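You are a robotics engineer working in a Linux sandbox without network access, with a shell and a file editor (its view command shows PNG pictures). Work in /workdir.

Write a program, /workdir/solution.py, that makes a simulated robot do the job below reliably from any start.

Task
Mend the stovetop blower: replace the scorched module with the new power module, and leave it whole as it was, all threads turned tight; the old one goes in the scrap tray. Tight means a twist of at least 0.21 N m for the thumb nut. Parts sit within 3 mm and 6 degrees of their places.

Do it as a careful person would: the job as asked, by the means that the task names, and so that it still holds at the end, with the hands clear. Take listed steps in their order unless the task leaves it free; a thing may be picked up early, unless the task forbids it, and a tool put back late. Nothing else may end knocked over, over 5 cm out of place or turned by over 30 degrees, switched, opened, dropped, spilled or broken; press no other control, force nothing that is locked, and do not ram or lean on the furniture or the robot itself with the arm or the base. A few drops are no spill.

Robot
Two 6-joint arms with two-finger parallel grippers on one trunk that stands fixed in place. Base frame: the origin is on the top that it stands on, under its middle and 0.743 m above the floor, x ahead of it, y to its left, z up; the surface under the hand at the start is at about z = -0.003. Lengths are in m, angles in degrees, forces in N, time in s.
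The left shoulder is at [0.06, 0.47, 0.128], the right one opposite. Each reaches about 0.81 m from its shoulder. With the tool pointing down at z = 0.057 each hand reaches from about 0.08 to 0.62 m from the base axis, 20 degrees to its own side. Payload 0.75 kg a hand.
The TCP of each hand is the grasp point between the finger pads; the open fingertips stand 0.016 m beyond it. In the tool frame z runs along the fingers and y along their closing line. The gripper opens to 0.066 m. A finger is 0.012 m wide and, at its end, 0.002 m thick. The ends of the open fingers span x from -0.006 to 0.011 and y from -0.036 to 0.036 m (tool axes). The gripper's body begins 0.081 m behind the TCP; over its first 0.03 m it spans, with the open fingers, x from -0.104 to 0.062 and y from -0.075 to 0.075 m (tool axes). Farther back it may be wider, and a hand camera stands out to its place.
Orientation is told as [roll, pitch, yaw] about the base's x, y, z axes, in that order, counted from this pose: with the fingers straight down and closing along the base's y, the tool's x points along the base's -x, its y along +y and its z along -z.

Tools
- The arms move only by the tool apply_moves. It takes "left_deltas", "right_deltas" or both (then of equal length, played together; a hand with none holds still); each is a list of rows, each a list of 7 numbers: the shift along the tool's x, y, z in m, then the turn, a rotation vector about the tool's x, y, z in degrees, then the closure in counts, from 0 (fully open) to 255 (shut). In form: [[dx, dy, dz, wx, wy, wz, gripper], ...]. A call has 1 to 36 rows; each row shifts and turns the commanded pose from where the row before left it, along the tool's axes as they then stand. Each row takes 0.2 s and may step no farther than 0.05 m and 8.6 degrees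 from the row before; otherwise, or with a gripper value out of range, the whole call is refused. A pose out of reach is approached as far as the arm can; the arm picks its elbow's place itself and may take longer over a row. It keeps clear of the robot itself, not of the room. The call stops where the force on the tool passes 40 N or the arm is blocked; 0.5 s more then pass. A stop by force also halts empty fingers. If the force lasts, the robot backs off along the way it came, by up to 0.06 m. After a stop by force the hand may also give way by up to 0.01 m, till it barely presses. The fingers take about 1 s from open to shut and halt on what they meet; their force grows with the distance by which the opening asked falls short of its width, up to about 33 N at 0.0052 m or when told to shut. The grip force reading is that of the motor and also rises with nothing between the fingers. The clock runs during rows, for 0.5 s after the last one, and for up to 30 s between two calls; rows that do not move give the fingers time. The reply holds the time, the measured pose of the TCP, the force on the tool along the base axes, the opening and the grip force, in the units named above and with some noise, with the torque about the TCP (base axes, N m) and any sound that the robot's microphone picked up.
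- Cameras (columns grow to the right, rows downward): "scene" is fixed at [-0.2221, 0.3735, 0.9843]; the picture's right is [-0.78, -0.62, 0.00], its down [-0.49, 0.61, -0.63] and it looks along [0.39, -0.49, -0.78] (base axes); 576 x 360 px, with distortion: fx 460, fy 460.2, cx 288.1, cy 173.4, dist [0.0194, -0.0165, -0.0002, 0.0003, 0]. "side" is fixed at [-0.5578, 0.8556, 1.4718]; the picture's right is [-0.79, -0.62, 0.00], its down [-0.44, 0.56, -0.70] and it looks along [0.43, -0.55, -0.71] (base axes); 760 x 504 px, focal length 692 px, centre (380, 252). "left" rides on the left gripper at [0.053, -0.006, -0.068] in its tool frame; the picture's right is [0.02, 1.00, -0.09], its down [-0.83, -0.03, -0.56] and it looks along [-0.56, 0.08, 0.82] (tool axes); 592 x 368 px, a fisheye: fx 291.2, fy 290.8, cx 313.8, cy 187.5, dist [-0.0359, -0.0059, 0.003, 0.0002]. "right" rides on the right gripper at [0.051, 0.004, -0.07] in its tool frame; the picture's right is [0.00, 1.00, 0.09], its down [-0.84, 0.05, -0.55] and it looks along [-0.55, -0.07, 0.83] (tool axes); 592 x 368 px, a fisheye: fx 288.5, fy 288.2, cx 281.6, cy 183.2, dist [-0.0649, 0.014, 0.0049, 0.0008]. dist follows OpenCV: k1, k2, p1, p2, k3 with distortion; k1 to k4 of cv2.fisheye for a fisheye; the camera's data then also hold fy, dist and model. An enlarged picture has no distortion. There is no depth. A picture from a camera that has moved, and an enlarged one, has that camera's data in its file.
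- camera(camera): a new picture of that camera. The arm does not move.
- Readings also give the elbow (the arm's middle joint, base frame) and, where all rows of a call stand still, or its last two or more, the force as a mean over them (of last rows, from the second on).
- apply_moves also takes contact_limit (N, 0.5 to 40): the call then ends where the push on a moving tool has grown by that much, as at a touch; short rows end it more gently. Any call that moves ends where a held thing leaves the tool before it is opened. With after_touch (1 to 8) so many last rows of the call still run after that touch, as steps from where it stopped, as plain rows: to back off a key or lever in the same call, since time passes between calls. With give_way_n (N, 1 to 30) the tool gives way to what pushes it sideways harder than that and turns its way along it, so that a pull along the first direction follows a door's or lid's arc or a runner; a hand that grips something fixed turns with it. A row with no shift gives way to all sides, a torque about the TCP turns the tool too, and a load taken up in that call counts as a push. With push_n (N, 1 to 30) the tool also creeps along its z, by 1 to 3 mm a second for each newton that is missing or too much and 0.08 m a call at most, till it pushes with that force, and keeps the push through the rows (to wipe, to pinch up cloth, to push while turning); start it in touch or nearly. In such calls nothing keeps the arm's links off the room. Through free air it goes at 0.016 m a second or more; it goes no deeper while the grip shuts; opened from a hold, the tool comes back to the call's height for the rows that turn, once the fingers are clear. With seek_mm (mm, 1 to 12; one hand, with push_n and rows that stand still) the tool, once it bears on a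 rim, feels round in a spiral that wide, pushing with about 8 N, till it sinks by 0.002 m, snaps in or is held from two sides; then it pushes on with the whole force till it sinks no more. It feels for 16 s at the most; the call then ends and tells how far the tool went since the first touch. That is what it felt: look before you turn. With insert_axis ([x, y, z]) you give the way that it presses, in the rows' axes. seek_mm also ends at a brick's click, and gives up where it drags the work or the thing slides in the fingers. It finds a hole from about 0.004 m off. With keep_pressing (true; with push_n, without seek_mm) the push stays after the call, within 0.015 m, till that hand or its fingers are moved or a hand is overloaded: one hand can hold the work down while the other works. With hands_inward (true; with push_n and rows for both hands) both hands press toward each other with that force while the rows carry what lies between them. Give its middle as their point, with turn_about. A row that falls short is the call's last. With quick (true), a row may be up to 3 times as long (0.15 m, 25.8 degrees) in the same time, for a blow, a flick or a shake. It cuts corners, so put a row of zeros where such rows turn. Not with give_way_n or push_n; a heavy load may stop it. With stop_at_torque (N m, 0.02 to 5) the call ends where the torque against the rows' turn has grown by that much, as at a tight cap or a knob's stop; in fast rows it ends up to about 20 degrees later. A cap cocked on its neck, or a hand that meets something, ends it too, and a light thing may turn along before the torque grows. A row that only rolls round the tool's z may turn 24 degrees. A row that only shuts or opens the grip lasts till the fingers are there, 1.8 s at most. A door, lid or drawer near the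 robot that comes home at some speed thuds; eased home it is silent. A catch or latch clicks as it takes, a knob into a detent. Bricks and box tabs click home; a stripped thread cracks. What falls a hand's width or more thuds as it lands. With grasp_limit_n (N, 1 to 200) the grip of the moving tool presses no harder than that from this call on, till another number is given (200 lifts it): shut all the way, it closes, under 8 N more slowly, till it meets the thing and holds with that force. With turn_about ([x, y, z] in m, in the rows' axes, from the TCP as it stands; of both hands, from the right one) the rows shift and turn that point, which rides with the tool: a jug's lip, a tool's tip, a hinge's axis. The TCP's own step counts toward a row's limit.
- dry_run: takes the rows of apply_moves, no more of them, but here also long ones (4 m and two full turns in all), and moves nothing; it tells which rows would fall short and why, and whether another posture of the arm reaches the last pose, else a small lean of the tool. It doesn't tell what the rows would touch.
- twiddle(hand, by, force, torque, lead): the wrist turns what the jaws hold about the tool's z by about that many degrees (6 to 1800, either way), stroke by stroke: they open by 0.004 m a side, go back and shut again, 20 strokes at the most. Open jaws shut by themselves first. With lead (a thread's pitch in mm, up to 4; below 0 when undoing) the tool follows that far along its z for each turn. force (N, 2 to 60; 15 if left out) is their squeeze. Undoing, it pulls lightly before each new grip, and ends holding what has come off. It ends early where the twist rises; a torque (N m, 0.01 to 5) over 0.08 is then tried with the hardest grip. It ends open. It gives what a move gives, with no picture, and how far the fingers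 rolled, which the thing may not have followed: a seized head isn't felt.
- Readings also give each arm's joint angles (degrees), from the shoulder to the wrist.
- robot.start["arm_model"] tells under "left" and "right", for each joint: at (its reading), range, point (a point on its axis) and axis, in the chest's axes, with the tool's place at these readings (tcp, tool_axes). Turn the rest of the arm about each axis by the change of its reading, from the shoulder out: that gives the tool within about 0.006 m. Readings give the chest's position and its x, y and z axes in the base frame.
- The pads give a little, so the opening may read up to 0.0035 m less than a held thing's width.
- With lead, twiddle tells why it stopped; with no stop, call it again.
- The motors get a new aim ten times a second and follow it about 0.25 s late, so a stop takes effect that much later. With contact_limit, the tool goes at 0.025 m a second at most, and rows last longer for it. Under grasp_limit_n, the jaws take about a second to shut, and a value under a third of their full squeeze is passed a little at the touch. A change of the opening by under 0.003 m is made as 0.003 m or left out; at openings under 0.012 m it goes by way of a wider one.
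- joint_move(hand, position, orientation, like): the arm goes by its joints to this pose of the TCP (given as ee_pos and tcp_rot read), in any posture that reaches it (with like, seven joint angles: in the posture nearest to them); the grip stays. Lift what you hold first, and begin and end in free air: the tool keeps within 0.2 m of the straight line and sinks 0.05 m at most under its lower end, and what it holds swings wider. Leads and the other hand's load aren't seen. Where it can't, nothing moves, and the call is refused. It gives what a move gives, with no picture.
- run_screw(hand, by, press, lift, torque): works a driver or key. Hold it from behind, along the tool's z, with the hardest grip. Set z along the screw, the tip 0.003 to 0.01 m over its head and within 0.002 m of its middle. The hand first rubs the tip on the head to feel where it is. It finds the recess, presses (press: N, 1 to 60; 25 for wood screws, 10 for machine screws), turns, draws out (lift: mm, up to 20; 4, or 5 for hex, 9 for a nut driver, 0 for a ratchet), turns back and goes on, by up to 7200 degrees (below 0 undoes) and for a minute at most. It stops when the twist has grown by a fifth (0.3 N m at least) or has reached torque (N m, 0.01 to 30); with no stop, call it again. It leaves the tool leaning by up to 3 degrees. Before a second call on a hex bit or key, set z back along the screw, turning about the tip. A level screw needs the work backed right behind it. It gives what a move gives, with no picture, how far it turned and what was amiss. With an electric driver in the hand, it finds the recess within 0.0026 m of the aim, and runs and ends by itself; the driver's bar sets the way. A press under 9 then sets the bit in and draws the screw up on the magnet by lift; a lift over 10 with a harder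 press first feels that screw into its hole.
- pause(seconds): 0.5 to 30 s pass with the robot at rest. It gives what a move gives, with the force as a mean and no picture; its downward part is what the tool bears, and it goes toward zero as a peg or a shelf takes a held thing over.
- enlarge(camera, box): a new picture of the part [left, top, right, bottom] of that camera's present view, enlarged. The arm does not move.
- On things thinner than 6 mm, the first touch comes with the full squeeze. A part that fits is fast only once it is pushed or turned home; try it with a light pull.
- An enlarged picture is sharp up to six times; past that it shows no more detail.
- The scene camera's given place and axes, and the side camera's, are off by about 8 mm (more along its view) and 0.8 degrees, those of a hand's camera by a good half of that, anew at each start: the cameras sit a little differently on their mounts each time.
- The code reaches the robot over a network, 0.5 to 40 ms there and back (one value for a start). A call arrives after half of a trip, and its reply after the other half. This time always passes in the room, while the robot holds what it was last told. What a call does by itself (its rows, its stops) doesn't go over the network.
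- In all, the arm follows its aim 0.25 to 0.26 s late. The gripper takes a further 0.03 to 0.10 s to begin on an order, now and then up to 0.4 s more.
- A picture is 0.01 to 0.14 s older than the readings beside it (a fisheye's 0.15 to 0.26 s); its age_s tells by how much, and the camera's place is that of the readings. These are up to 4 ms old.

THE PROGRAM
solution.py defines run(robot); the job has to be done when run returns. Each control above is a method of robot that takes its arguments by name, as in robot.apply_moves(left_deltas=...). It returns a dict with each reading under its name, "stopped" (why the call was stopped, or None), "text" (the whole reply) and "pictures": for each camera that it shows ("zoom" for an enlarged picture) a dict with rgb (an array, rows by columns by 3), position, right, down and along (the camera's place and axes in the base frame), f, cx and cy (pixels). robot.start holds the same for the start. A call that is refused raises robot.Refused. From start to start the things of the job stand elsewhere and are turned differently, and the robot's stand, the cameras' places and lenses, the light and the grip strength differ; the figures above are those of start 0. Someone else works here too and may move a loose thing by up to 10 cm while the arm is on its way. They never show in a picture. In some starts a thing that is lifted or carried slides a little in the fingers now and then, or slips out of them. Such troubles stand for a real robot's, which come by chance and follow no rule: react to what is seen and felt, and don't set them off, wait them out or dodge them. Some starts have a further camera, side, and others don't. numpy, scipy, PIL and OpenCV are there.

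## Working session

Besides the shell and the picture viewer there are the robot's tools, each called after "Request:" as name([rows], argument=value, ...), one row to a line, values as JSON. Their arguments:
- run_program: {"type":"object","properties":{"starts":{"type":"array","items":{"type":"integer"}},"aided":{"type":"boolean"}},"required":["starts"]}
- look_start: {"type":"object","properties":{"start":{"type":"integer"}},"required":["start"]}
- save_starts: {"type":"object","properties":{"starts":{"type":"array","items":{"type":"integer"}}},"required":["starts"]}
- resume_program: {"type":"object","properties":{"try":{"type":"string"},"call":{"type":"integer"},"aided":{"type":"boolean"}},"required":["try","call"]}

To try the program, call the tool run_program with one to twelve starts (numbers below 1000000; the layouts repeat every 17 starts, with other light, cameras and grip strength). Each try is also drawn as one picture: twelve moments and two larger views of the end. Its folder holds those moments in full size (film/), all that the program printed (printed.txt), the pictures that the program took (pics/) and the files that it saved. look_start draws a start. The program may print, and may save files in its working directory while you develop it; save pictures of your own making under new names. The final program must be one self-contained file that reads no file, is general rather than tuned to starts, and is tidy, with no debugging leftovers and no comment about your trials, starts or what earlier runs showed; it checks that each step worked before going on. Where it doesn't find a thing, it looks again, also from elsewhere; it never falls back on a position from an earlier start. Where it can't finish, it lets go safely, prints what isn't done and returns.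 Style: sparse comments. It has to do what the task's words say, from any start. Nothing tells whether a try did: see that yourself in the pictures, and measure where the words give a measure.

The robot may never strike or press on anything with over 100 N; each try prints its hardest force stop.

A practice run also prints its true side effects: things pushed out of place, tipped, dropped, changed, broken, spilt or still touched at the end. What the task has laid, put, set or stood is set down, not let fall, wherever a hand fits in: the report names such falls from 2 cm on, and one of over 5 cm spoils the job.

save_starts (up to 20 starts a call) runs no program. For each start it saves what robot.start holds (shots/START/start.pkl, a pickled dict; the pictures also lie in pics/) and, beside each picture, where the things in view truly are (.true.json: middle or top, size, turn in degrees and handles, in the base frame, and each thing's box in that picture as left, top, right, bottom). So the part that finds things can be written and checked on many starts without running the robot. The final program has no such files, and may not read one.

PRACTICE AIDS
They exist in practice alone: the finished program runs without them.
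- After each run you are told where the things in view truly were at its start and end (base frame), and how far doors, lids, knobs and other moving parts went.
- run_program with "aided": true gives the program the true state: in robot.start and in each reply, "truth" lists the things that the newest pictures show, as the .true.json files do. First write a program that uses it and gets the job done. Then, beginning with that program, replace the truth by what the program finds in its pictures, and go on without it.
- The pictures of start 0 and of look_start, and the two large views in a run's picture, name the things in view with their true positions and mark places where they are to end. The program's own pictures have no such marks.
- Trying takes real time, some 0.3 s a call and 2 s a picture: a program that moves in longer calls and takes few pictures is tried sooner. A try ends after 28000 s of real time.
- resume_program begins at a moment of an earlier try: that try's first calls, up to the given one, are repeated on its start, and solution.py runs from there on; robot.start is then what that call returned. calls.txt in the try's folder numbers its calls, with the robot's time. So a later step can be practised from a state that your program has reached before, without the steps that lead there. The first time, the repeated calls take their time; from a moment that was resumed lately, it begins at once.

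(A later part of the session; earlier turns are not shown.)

Request:
run_program(starts=[524,525,526,527,528,529,530,531,532,533,535,536], aided=true)

```text
start 524: the program ran to its end; ended at 2324 s after 1129 calls; force stops 0; side effects: none; picture: runs/048_start524/film.png
truly, at the start (base frame, m): blower foot middle [0.083, 0.171, 0.07], turned -122.0 degrees; power module middle [0.204, -0.013, 0.003], turned -113.0 degrees; copper plate middle [0.083, 0.171, 0.085], turned -122.0 degrees; heat sink middle [0.083, 0.171, 0.107], turned -122.0 degrees; motor bracket middle [0.073, 0.177, 0.143], turned -122.0 degrees; propeller middle [0.049, 0.192, 0.148], turned -122.0 degrees; thumb nut middle [0.108, 0.21, 0.139], turned -122.0 degrees; thumb nut middle [0.059, 0.131, 0.141], turned -42.0 degrees; scrap top [0.158, -0.248, 0.001], turned -89.0 degrees; leaflet middle [0.382, 0.276, 0.14], turned -96.0 degrees; scrap tray middle [0.158, -0.248, 0.009], turned -89.0 degrees
truly, at the end (base frame, m): blower foot middle [0.082, 0.184, 0.07], turned -121.0 degrees; power module middle [0.083, 0.184, 0.076], turned 59.0 degrees; heat sink middle [0.082, 0.184, 0.107], turned -121.0 degrees; motor bracket middle [0.071, 0.19, 0.143], turned -121.0 degrees; propeller middle [0.048, 0.205, 0.148], turned -121.0 degrees; thumb nut middle [0.106, 0.224, 0.139], turned -91.0 degrees; thumb nut middle [0.058, 0.144, 0.139], turned -145.0 degrees; scorched module middle [0.156, -0.251, 0.007], turned 1.0 degrees; scrap top [0.158, -0.248, 0.001], turned -89.0 degrees; leaflet middle [0.384, 0.277, 0.14], turned -96.0 degrees; scrap tray middle [0.158, -0.248, 0.009], turned -89.0 degrees
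inject 471 motor bracket [121. 207. 225.]
Mishap: injected
The blower is mended, and the scorched module is in the scrap tray.
1129 calls 2295 s

start 525: the program ran to its end; ended at 3842 s after 2098 calls; force stops 0; side effects: none; picture: runs/048_start525/film.png
truly, at the start (base frame, m): blower foot middle [0.163, -0.01, 0.07], turned -66.0 degrees; power module middle [0.177, 0.148, 0.003], turned 120.0 degrees; copper plate middle [0.163, -0.01, 0.084], turned -66.0 degrees; heat sink middle [0.163, -0.01, 0.105], turned -66.0 degrees; motor bracket middle [0.152, -0.015, 0.141], turned -66.0 degrees; propeller middle [0.127, -0.026, 0.146], turned -66.0 degrees; thumb nut middle [0.145, 0.032, 0.137], turned -66.0 degrees; thumb nut middle [0.182, -0.052, 0.139], turned 33.0 degrees; scorched module middle [0.163, -0.01, 0.075], turned -66.0 degrees; scrap top [0.196, -0.244, 0.001], turned -96.0 degrees; scrap tray middle [0.196, -0.244, 0.009], turned -96.0 degrees; leaflet middle [0.394, 0.283, 0.129], turned -91.0 degrees
truly, at the end (base frame, m): blower foot middle [0.141, -0.002, 0.07], turned -94.0 degrees; power module middle [0.142, -0.002, 0.075], turned -4.0 degrees; copper plate middle [0.141, -0.002, 0.084], turned -94.0 degrees; heat sink middle [0.141, -0.003, 0.105], turned -94.0 degrees; motor bracket middle [0.13, -0.002, 0.141], turned -95.0 degrees; propeller middle [0.102, 0.0, 0.146], turned -95.0 degrees; thumb nut middle [0.145, 0.044, 0.137], turned -59.0 degrees; thumb nut middle [0.138, -0.049, 0.137], turned 38.0 degrees; scorched module middle [0.193, -0.245, 0.007], turned -5.0 degrees; scrap top [0.196, -0.244, 0.001], turned -96.0 degrees; leaflet middle [0.394, 0.283, 0.129], turned -91.0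 degrees; scrap tray middle [0.196, -0.244, 0.009], turned -96.0 degrees
inject 725 second nut [ 371. -288.   43.]
Mishap: injected
inject 870 first nut [135.  31. 152.]
Mishap: injected
The blower is mended, and the scorched module is in the scrap tray.
2098 calls 3583 s

start 526: the program ran to its end; ended at 2929 s after 1365 calls; force stops 0; side effects: none; picture: runs/048_start526/film.png
truly, at the start (base frame, m): blower foot middle [0.161, 0.017, 0.072], turned -108.0 degrees; power module middle [0.199, 0.189, 0.005], turned -54.0 degrees; copper plate middle [0.161, 0.017, 0.087], turned -107.0 degrees; heat sink middle [0.161, 0.017, 0.109], turned -107.0 degrees; motor bracket middle [0.149, 0.02, 0.145], turned -107.0 degrees; propeller middle [0.122, 0.029, 0.15], turned -107.0 degrees; thumb nut middle [0.175, 0.061, 0.142], turned -11.0 degrees; thumb nut middle [0.147, -0.028, 0.141], turned -107.0 degrees; scorched module middle [0.161, 0.017, 0.078], turned -107.0 degrees; scrap top [0.09, -0.226, 0.003], turned -23.0 degrees; leaflet middle [0.446, 0.29, 0.139], turned -86.0 degrees; scrap tray middle [0.09, -0.226, 0.011], turned -23.0 degrees
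truly, at the end (base frame, m): blower foot middle [0.168, 0.005, 0.072], turned -116.0 degrees; power module middle [0.168, 0.004, 0.078], turned -27.0 degrees; copper plate middle [0.168, 0.004, 0.087], turned -116.0 degrees; heat sink middle [0.168, 0.004, 0.109], turned -116.0 degrees; motor bracket middle [0.157, 0.01, 0.145], turned -117.0 degrees; propeller middle [0.132, 0.022, 0.15], turned -117.0 degrees; thumb nut middle [0.189, 0.047, 0.141], turned 29.0 degrees; thumb nut middle [0.147, -0.037, 0.141], turned -40.0 degrees; scorched module middle [0.088, -0.228, 0.008], turned -113.0 degrees; scrap top [0.09, -0.226, 0.003], turned -23.0 degrees; leaflet middle [0.446, 0.29, 0.139], turned -86.0 degrees; scrap tray middle [0.09, -0.226, 0.011], turned -23.0 degrees
inject 267 heat sink [210.  -1. 166.]
Mishap: injected
Mishap: there is no clear way for the arm
Mishap: the heat sink can't be found
inject 739 motor bracket [ 243. -141.  125.]
Mishap: injected
The blower is mended, and the scorched module is in the scrap tray.
1365 calls 2683 s

start 527: the program ran to its end; ended at 1704 s after 809 calls; force stops 0; side effects: none; picture: runs/048_start527/film.png
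truly, at the start (base frame, m): blower foot middle [0.129, 0.068, 0.077], turned -10.0 degrees; power module middle [0.099, -0.051, 0.003], turned -172.0 degrees; copper plate middle [0.129, 0.068, 0.093], turned -10.0 degrees; heat sink middle [0.129, 0.068, 0.117], turned -10.0 degrees; motor bracket middle [0.126, 0.055, 0.156], turned -10.0 degrees; propeller middle [0.121, 0.025, 0.162], turned -10.0 degrees; thumb nut middle [0.078, 0.077, 0.152], turned -10.0 degrees; thumb nut middle [0.179, 0.059, 0.153], turned 65.0 degrees; scorched module middle [0.129, 0.068, 0.083], turned -10.0 degrees; scrap top [0.069, -0.234, 0.0], turned 6.0 degrees; leaflet middle [0.449, 0.2, 0.136], turned -81.0 degrees
truly, at the end (base frame, m): blower foot middle [0.129, 0.072, 0.077], turned -10.0 degrees; power module middle [0.129, 0.072, 0.083], turned -11.0 degrees; copper plate middle [0.129, 0.072, 0.093], turned -10.0 degrees; heat sink middle [0.129, 0.072, 0.117], turned -10.0 degrees; motor bracket middle [0.126, 0.058, 0.156], turned -10.0 degrees; propeller middle [0.12, 0.028, 0.162], turned -10.0 degrees; thumb nut middle [0.283, 0.25, 0.004], turned 152.0 degrees; thumb nut middle [0.244, -0.012, 0.004], turned -98.0 degrees; scorched module middle [0.071, -0.236, 0.007], turned 97.0 degrees; scrap top [0.069, -0.234, 0.0], turned 6.0 degrees; leaflet middle [0.45, 0.201, 0.136], turned -80.0 degrees; scrap tray middle [0.069, -0.234, 0.009], turned 6.0 degrees
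inject 284 copper plate [281. 122. 157.]
Mishap: injected
Mishap: the heat sink doesn't go onto the studs
Mishap: there is no clear way for the arm
Mishap: there is no clear way for the arm
Mishap: there is no clear way for the arm
Mishap: there is no clear way for the arm
Mishap: there is no clear way for the arm
Mishap: there is no clear way for the arm
Mishap: there is no clear way for the arm
Not done: put the second nut on; put the first nut on; tighten the nuts; clear the left hand; clear the right hand.
809 calls 1438 s

start 528: the program ran to its end; ended at 2197 s after 1066 calls; force stops 0; side effects: none; picture: runs/048_start528/film.png
truly, at the start (base frame, m): blower foot middle [0.257, -0.101, 0.076], turned -91.0 degrees; power module middle [0.273, 0.095, -0.001], turned 111.0 degrees; copper plate middle [0.257, -0.101, 0.093], turned -91.0 degrees; heat sink middle [0.257, -0.101, 0.117], turned -91.0 degrees; motor bracket middle [0.243, -0.101, 0.158], turned -91.0 degrees; propeller middle [0.212, -0.1, 0.164], turned -91.0 degrees; thumb nut middle [0.259, -0.048, 0.155], turned -61.0 degrees; thumb nut middle [0.256, -0.154, 0.154], turned -91.0 degrees; scorched module middle [0.257, -0.101, 0.082], turned -91.0 degrees; scrap top [0.218, -0.299, -0.004], turned -89.0 degrees; scrap tray middle [0.218, -0.299, 0.004], turned -89.0 degrees; leaflet middle [0.481, 0.306, 0.118], turned -78.0 degrees
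truly, at the end (base frame, m): blower foot middle [0.258, -0.095, 0.076], turned -92.0 degrees; power module middle [0.258, -0.094, 0.082], turned 88.0 degrees; copper plate middle [0.258, -0.094, 0.093], turned -91.0 degrees; heat sink middle [0.257, -0.095, 0.117], turned -91.0 degrees; motor bracket middle [0.243, -0.094, 0.158], turned -91.0 degrees; propeller middle [0.212, -0.094, 0.164], turned -91.0 degrees; thumb nut middle [0.259, -0.041, 0.154], turned 115.0 degrees; thumb nut middle [0.256, -0.148, 0.154], turned -72.0 degrees; scorched module middle [0.219, -0.305, 0.003], turned 0.0 degrees; scrap top [0.217, -0.299, -0.004], turned -90.0 degrees; scrap tray middle [0.217, -0.299, 0.004], turned -90.0 degrees; leaflet middle [0.481, 0.306, 0.118], turned -78.0 degrees
inject 272 heat sink [141. -80. 210.]
Mishap: injected
inject 326 scorched module [ 259. -117.  178.]
Mishap: injected
inject 490 motor bracket [ 355. -264.   76.]
Mishap: injected
Mishap: stopped in row 11 (right hand): the held thing left the tool; the commanded pose is now the measured one
The blower is mended, and the scorched module is in the scrap tray.
1066 calls 2144 s

start 529: the program ran to its end; ended at 2850 s after 976 calls; force stops 0; side effects: none; picture: runs/048_start529/film.png
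truly, at the start (base frame, m): blower foot middle [0.135, -0.053, 0.081], turned -68.0 degrees; power module middle [0.151, 0.073, 0.002], turned -180.0 degrees; copper plate middle [0.135, -0.053, 0.097], turned -68.0 degrees; heat sink middle [0.135, -0.053, 0.122], turned -68.0 degrees; motor bracket middle [0.122, -0.058, 0.164], turned -68.0 degrees; propeller middle [0.092, -0.07, 0.17], turned -68.0 degrees; thumb nut middle [0.115, -0.003, 0.161], turned -135.0 degrees; thumb nut middle [0.155, -0.104, 0.162], turned 54.0 degrees; scrap top [0.136, -0.288, 0.0], turned -87.0 degrees; leaflet middle [0.446, 0.212, 0.12], turned -99.0 degrees; scrap tray middle [0.136, -0.288, 0.008], turned -87.0 degrees
truly, at the end (base frame, m): blower foot middle [0.131, -0.053, 0.081], turned -69.0 degrees; power module middle [0.13, -0.052, 0.087], turned -159.0 degrees; copper plate middle [0.131, -0.053, 0.097], turned -69.0 degrees; heat sink middle [0.131, -0.053, 0.122], turned -69.0 degrees; motor bracket middle [0.585, -0.204, 0.027], turned -87.0 degrees; propeller middle [0.591, -0.204, 0.059], turned -87.0 degrees; thumb nut middle [0.235, -0.003, 0.004], turned 75.0 degrees; thumb nut middle [0.253, -0.303, 0.004], turned 92.0 degrees; scorched module middle [0.134, -0.294, 0.006], turned -177.0 degrees; scrap top [0.136, -0.288, 0.0], turned -87.0 degrees; leaflet middle [0.446, 0.212, 0.12], turned -99.0 degrees; scrap tray middle [0.136, -0.288, 0.008], turned -87.0 degrees
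inject 502 motor bracket [ 296. -159.  269.]
Mishap: injected
Mishap: the motor bracket can't be found
Mishap: the hand can't get at the motor bracket
Mishap: the motor bracket can't be found
Mishap: the motor bracket can't be found
Mishap: the motor bracket can't be found
Mishap: the motor bracket can't be found
Not done: put the motor bracket on; put the second nut on; put the first nut on; tighten the nuts; clear the left hand; clear the right hand.
976 calls 2775 s

start 530: the program ran to its end; ended at 2403 s after 1276 calls; force stops 0; side effects: none; picture: runs/048_start530/film.png
truly, at the start (base frame, m): blower foot middle [0.248, 0.117, 0.078], turned -110.0 degrees; power module middle [0.112, 0.013, 0.0], turned 177.0 degrees; copper plate middle [0.248, 0.117, 0.095], turned -110.0 degrees; heat sink middle [0.248, 0.117, 0.119], turned -110.0 degrees; motor bracket middle [0.235, 0.122, 0.161], turned -110.0 degrees; propeller middle [0.205, 0.133, 0.167], turned -110.0 degrees; thumb nut middle [0.266, 0.168, 0.157], turned 0.0 degrees; thumb nut middle [0.229, 0.067, 0.156], turned -110.0 degrees; scorched module middle [0.248, 0.117, 0.084], turned -110.0 degrees; scrap top [0.051, -0.173, -0.002], turned -88.0 degrees; leaflet middle [0.466, 0.385, 0.132], turned -84.0 degrees
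truly, at the end (base frame, m): blower foot middle [0.253, 0.113, 0.078], turned -112.0 degrees; power module middle [0.252, 0.113, 0.084], turned -112.0 degrees; copper plate middle [0.252, 0.114, 0.095], turned -112.0 degrees; heat sink middle [0.252, 0.114, 0.119], turned -112.0 degrees; motor bracket middle [0.24, 0.119, 0.161], turned -112.0 degrees; propeller middle [0.21, 0.13, 0.167], turned -112.0 degrees; thumb nut middle [0.273, 0.163, 0.156], turned -165.0 degrees; thumb nut middle [0.233, 0.063, 0.156], turned -30.0 degrees; scorched module middle [0.052, -0.174, 0.004], turned 2.0 degrees; scrap top [0.051, -0.173, -0.002], turned -88.0 degrees; leaflet middle [0.466, 0.385, 0.132], turned -84.0 degrees
inject 251 second nut [233.  66. 181.]
Mishap: injected
inject 348 copper plate [248. 117. 183.]
Mishap: injected
inject 408 scorched module [  51. -172.   44.]
Mishap: injected
The blower is mended, and the scorched module is in the scrap tray.
1276 calls 2369 s

start 531: the program ran to its end; ended at 2076 s after 1008 calls; force stops 0; side effects: sf plate was dropped, not set down; sf motor was dropped, not set down; picture: runs/048_start531/film.png
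truly, at the start (base frame, m): blower foot middle [0.185, -0.064, 0.073], turned -92.0 degrees; power module middle [-0.004, -0.181, -0.002], turned -175.0 degrees; copper plate middle [0.185, -0.064, 0.089], turned -92.0 degrees; heat sink middle [0.185, -0.064, 0.113], turned -92.0 degrees; motor bracket middle [0.172, -0.064, 0.153], turned -92.0 degrees; propeller middle [0.141, -0.063, 0.159], turned -92.0 degrees; thumb nut middle [0.187, -0.012, 0.15], turned -33.0 degrees; thumb nut middle [0.183, -0.116, 0.151], turned 156.0 degrees; scrap top [0.191, -0.242, -0.004], turned -104.0 degrees; leaflet middle [0.386, 0.395, 0.132], turned -106.0 degrees; scrap tray middle [0.191, -0.242, 0.004], turned -104.0 degrees
truly, at the end (base frame, m): blower foot middle [0.182, -0.064, 0.073], turned -94.0 degrees; power module middle [0.182, -0.065, 0.079], turned 86.0 degrees; copper plate middle [0.182, -0.065, 0.089], turned -94.0 degrees; heat sink middle [0.182, -0.064, 0.113], turned -94.0 degrees; motor bracket middle [0.168, -0.064, 0.153], turned -94.0 degrees; propeller middle [0.137, -0.062, 0.159], turned -94.0 degrees; thumb nut middle [0.185, -0.012, 0.149], turned 68.0 degrees; thumb nut middle [0.179, -0.116, 0.149], turned -89.0 degrees; scorched module middle [0.19, -0.245, 0.002], turned -14.0 degrees; scrap top [0.191, -0.242, -0.004], turned -104.0 degrees; leaflet middle [0.386, 0.395, 0.132], turned -106.0 degrees; scrap tray middle [0.191, -0.242, 0.004], turned -104.0 degrees
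inject 220 motor bracket [ 372. -206.  215.]
Mishap: injected
inject 361 copper plate [310. -41. 184.]
Mishap: injected
inject 514 motor bracket [ 339. -176.  223.]
Mishap: injected
Mishap: the motor bracket has shifted in the fingers
The blower is mended, and the scorched module is in the scrap tray.
1008 calls 1986 s

start 532: the program ran to its end; ended at 2174 s after 1058 calls; force stops 0; side effects: none; picture: runs/048_start532/film.png
truly, at the start (base frame, m): blower foot middle [0.2, 0.204, 0.074], turned -121.0 degrees; power module middle [0.098, -0.159, -0.001], turned -124.0 degrees; copper plate middle [0.2, 0.204, 0.09], turned -121.0 degrees; heat sink middle [0.2, 0.204, 0.114], turned -121.0 degrees; motor bracket middle [0.188, 0.211, 0.153], turned -121.0 degrees; propeller middle [0.162, 0.227, 0.159], turned -121.0 degrees; thumb nut middle [0.226, 0.249, 0.151], turned -158.0 degrees; thumb nut middle [0.173, 0.16, 0.151], turned -180.0 degrees; scrap top [0.155, -0.021, -0.003], turned -62.0 degrees; leaflet middle [0.447, 0.245, 0.127], turned -97.0 degrees
truly, at the end (base frame, m): blower foot middle [0.198, 0.201, 0.074], turned -123.0 degrees; power module middle [0.198, 0.201, 0.08], turned -123.0 degrees; copper plate middle [0.198, 0.201, 0.09], turned -123.0 degrees; heat sink middle [0.198, 0.201, 0.114], turned -123.0 degrees; motor bracket middle [0.186, 0.208, 0.153], turned -123.0 degrees; propeller middle [0.161, 0.225, 0.159], turned -123.0 degrees; thumb nut middle [0.226, 0.244, 0.149], turned 36.0 degrees; thumb nut middle [0.169, 0.158, 0.149], turned -20.0 degrees; scorched module middle [0.155, -0.017, 0.003], turned -156.0 degrees; scrap top [0.155, -0.021, -0.003], turned -62.0 degrees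; leaflet middle [0.447, 0.245, 0.127], turned -97.0 degrees
inject 339 power module [208. 203. 175.]
Mishap: injected
The blower is mended, and the scorched module is in the scrap tray.
1058 calls 1978 s

start 533: the program ran to its end; ended at 2360 s after 1148 calls; force stops 0; side effects: none; picture: runs/048_start533/film.png
truly, at the start (base frame, m): blower foot middle [0.285, 0.029, 0.07], turned -86.0 degrees; power module middle [0.08, 0.072, 0.0], turned 7.0 degrees; copper plate middle [0.285, 0.029, 0.086], turned -86.0 degrees; heat sink middle [0.285, 0.029, 0.108], turned -86.0 degrees; motor bracket middle [0.273, 0.028, 0.146], turned -86.0 degrees; propeller middle [0.244, 0.026, 0.151], turned -86.0 degrees; thumb nut middle [0.282, 0.078, 0.142], turned -86.0 degrees; thumb nut middle [0.289, -0.02, 0.143], turned -161.0 degrees; scorched module middle [0.285, 0.029, 0.076], turned -86.0 degrees; scrap top [0.147, -0.274, -0.002], turned -79.0 degrees; leaflet middle [0.462, 0.165, 0.121], turned -95.0 degrees; scrap tray middle [0.147, -0.274, 0.006], turned -79.0 degrees
truly, at the end (base frame, m): blower foot middle [0.288, 0.035, 0.07], turned -89.0 degrees; power module middle [0.288, 0.036, 0.076], turned -89.0 degrees; copper plate middle [0.287, 0.036, 0.086], turned -89.0 degrees; heat sink middle [0.287, 0.036, 0.108], turned -89.0 degrees; motor bracket middle [0.275, 0.036, 0.146], turned -89.0 degrees; propeller middle [0.246, 0.035, 0.151], turned -89.0 degrees; thumb nut middle [0.287, 0.084, 0.142], turned -37.0 degrees; thumb nut middle [0.289, -0.013, 0.142], turned -174.0 degrees; scorched module middle [0.146, -0.276, 0.004], turned -168.0 degrees; scrap top [0.147, -0.274, -0.002], turned -79.0 degrees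; scrap tray middle [0.147, -0.274, 0.006], turned -79.0 degrees; leaflet middle [0.462, 0.165, 0.121], turned -95.0 degrees
inject 234 second nut [ 239. -181.   32.]
Mishap: injected
inject 280 heat sink [160. -19.  29.]
Mishap: injected
inject 362 power module [291.  24. 164.]
Mishap: injected
The blower is mended, and the scorched module is in the scrap tray.
1148 calls 2198 s

start 535: the program ran to its end; ended at 2507 s after 1311 calls; force stops 0; side effects: none; picture: runs/048_start535/film.png
truly, at the start (base frame, m): blower foot middle [0.132, 0.002, 0.068], turned -72.0 degrees; power module middle [0.04, -0.147, -0.004], turned -155.0 degrees; copper plate middle [0.132, 0.002, 0.084], turned -72.0 degrees; heat sink middle [0.132, 0.002, 0.107], turned -72.0 degrees; motor bracket middle [0.12, -0.002, 0.145], turned -72.0 degrees; propeller middle [0.092, -0.012, 0.15], turned -72.0 degrees; thumb nut middle [0.117, 0.049, 0.141], turned 54.0 degrees; thumb nut middle [0.148, -0.046, 0.142], turned 105.0 degrees; scorched module middle [0.132, 0.002, 0.074], turned -72.0 degrees; scrap top [0.22, -0.119, -0.006], turned 24.0 degrees; leaflet middle [0.363, 0.297, 0.133], turned -78.0 degrees; scrap tray middle [0.22, -0.119, 0.002], turned 24.0 degrees
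truly, at the end (base frame, m): blower foot middle [0.118, -0.006, 0.068], turned -66.0 degrees; power module middle [0.118, -0.007, 0.074], turned -66.0 degrees; copper plate middle [0.118, -0.006, 0.084], turned -66.0 degrees; heat sink middle [0.118, -0.005, 0.107], turned -66.0 degrees; motor bracket middle [0.106, -0.011, 0.145], turned -66.0 degrees; propeller middle [0.079, -0.024, 0.15], turned -66.0 degrees; thumb nut middle [0.097, 0.039, 0.141], turned 151.0 degrees; thumb nut middle [0.138, -0.052, 0.141], turned -20.0 degrees; scorched module middle [0.221, -0.119, 0.0], turned -67.0 degrees; scrap top [0.22, -0.119, -0.006], turned 24.0 degrees; leaflet middle [0.363, 0.297, 0.133], turned -78.0 degrees
inject 328 power module [ 79. -82.  78.]
Mishap: injected
inject 403 copper plate [239.  75. 182.]
Mishap: injected
inject 637 motor bracket [153. -80. 234.]
Mishap: injected
The blower is mended, and the scorched module is in the scrap tray.
1311 calls 2374 s

start 536: the program ran to its end; ended at 2148 s after 1021 calls; force stops 0; side effects: none; picture: runs/048_start536/film.png
truly, at the start (base frame, m): blower foot middle [0.136, -0.013, 0.077], turned -100.0 degrees; power module middle [0.043, -0.113, 0.002], turned -159.0 degrees; copper plate middle [0.136, -0.013, 0.093], turned -100.0 degrees; heat sink middle [0.136, -0.013, 0.117], turned -100.0 degrees; motor bracket middle [0.123, -0.01, 0.157], turned -100.0 degrees; propeller middle [0.093, -0.005, 0.163], turned -100.0 degrees; thumb nut middle [0.146, 0.038, 0.155], turned -116.0 degrees; thumb nut middle [0.127, -0.064, 0.153], turned -100.0 degrees; scorched module middle [0.136, -0.013, 0.083], turned -100.0 degrees; scrap top [0.222, -0.257, 0.0], turned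 -89.0 degrees; leaflet middle [0.326, 0.369, 0.12], turned -76.0 degrees; scrap tray middle [0.222, -0.257, 0.008], turned -89.0 degrees
truly, at the end (base frame, m): blower foot middle [0.137, -0.008, 0.077], turned -103.0 degrees; power module middle [0.137, -0.008, 0.083], turned -13.0 degrees; copper plate middle [0.137, -0.009, 0.093], turned -103.0 degrees; heat sink middle [0.138, -0.008, 0.117], turned -103.0 degrees; motor bracket middle [0.124, -0.006, 0.157], turned -103.0 degrees; propeller middle [0.094, 0.001, 0.163], turned -103.0 degrees; thumb nut middle [0.149, 0.042, 0.153], turned 1.0 degrees; thumb nut middle [0.125, -0.059, 0.153], turned 124.0 degrees; scorched module middle [0.219, -0.259, 0.006], turned 2.0 degrees; scrap top [0.222, -0.257, 0.0], turned -89.0 degrees; leaflet middle [0.326, 0.369, 0.12], turned -76.0 degrees; scrap tray middle [0.222, -0.257, 0.008], turned -89.0 degrees
inject 372 copper plate [131. -11. 179.]
Mishap: injected
inject 465 second nut [123. -63. 173.]
Mishap: injected
The blower is mended, and the scorched module is in the scrap tray.
1021 calls 2049 s
```

```bash
cd /workdir; du -sh . ; ls runs | tail -20; wc -l dev/parts/*
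```

```text
3.3G	.
047_start516
047_start517
047_start518
047_start519
047_start520
047_start521
047_start522
047_start523
048_start524
048_start525
048_start526
048_start527
048_start528
048_start529
048_start530
048_start531
048_start532
048_start533
048_start535
048_start536
   172 dev/parts/1_geometry.py
    72 dev/parts/2_models.py
   193 dev/parts/3_vision.py
   238 dev/parts/4_arm.py
   173 dev/parts/5_bench.py
   120 dev/parts/6_survey.py
   284 dev/parts/7_look.py
   506 dev/parts/8_work.py
   199 dev/parts/9_nuts.py
   186 dev/parts/z_job.py
  2143 total
```

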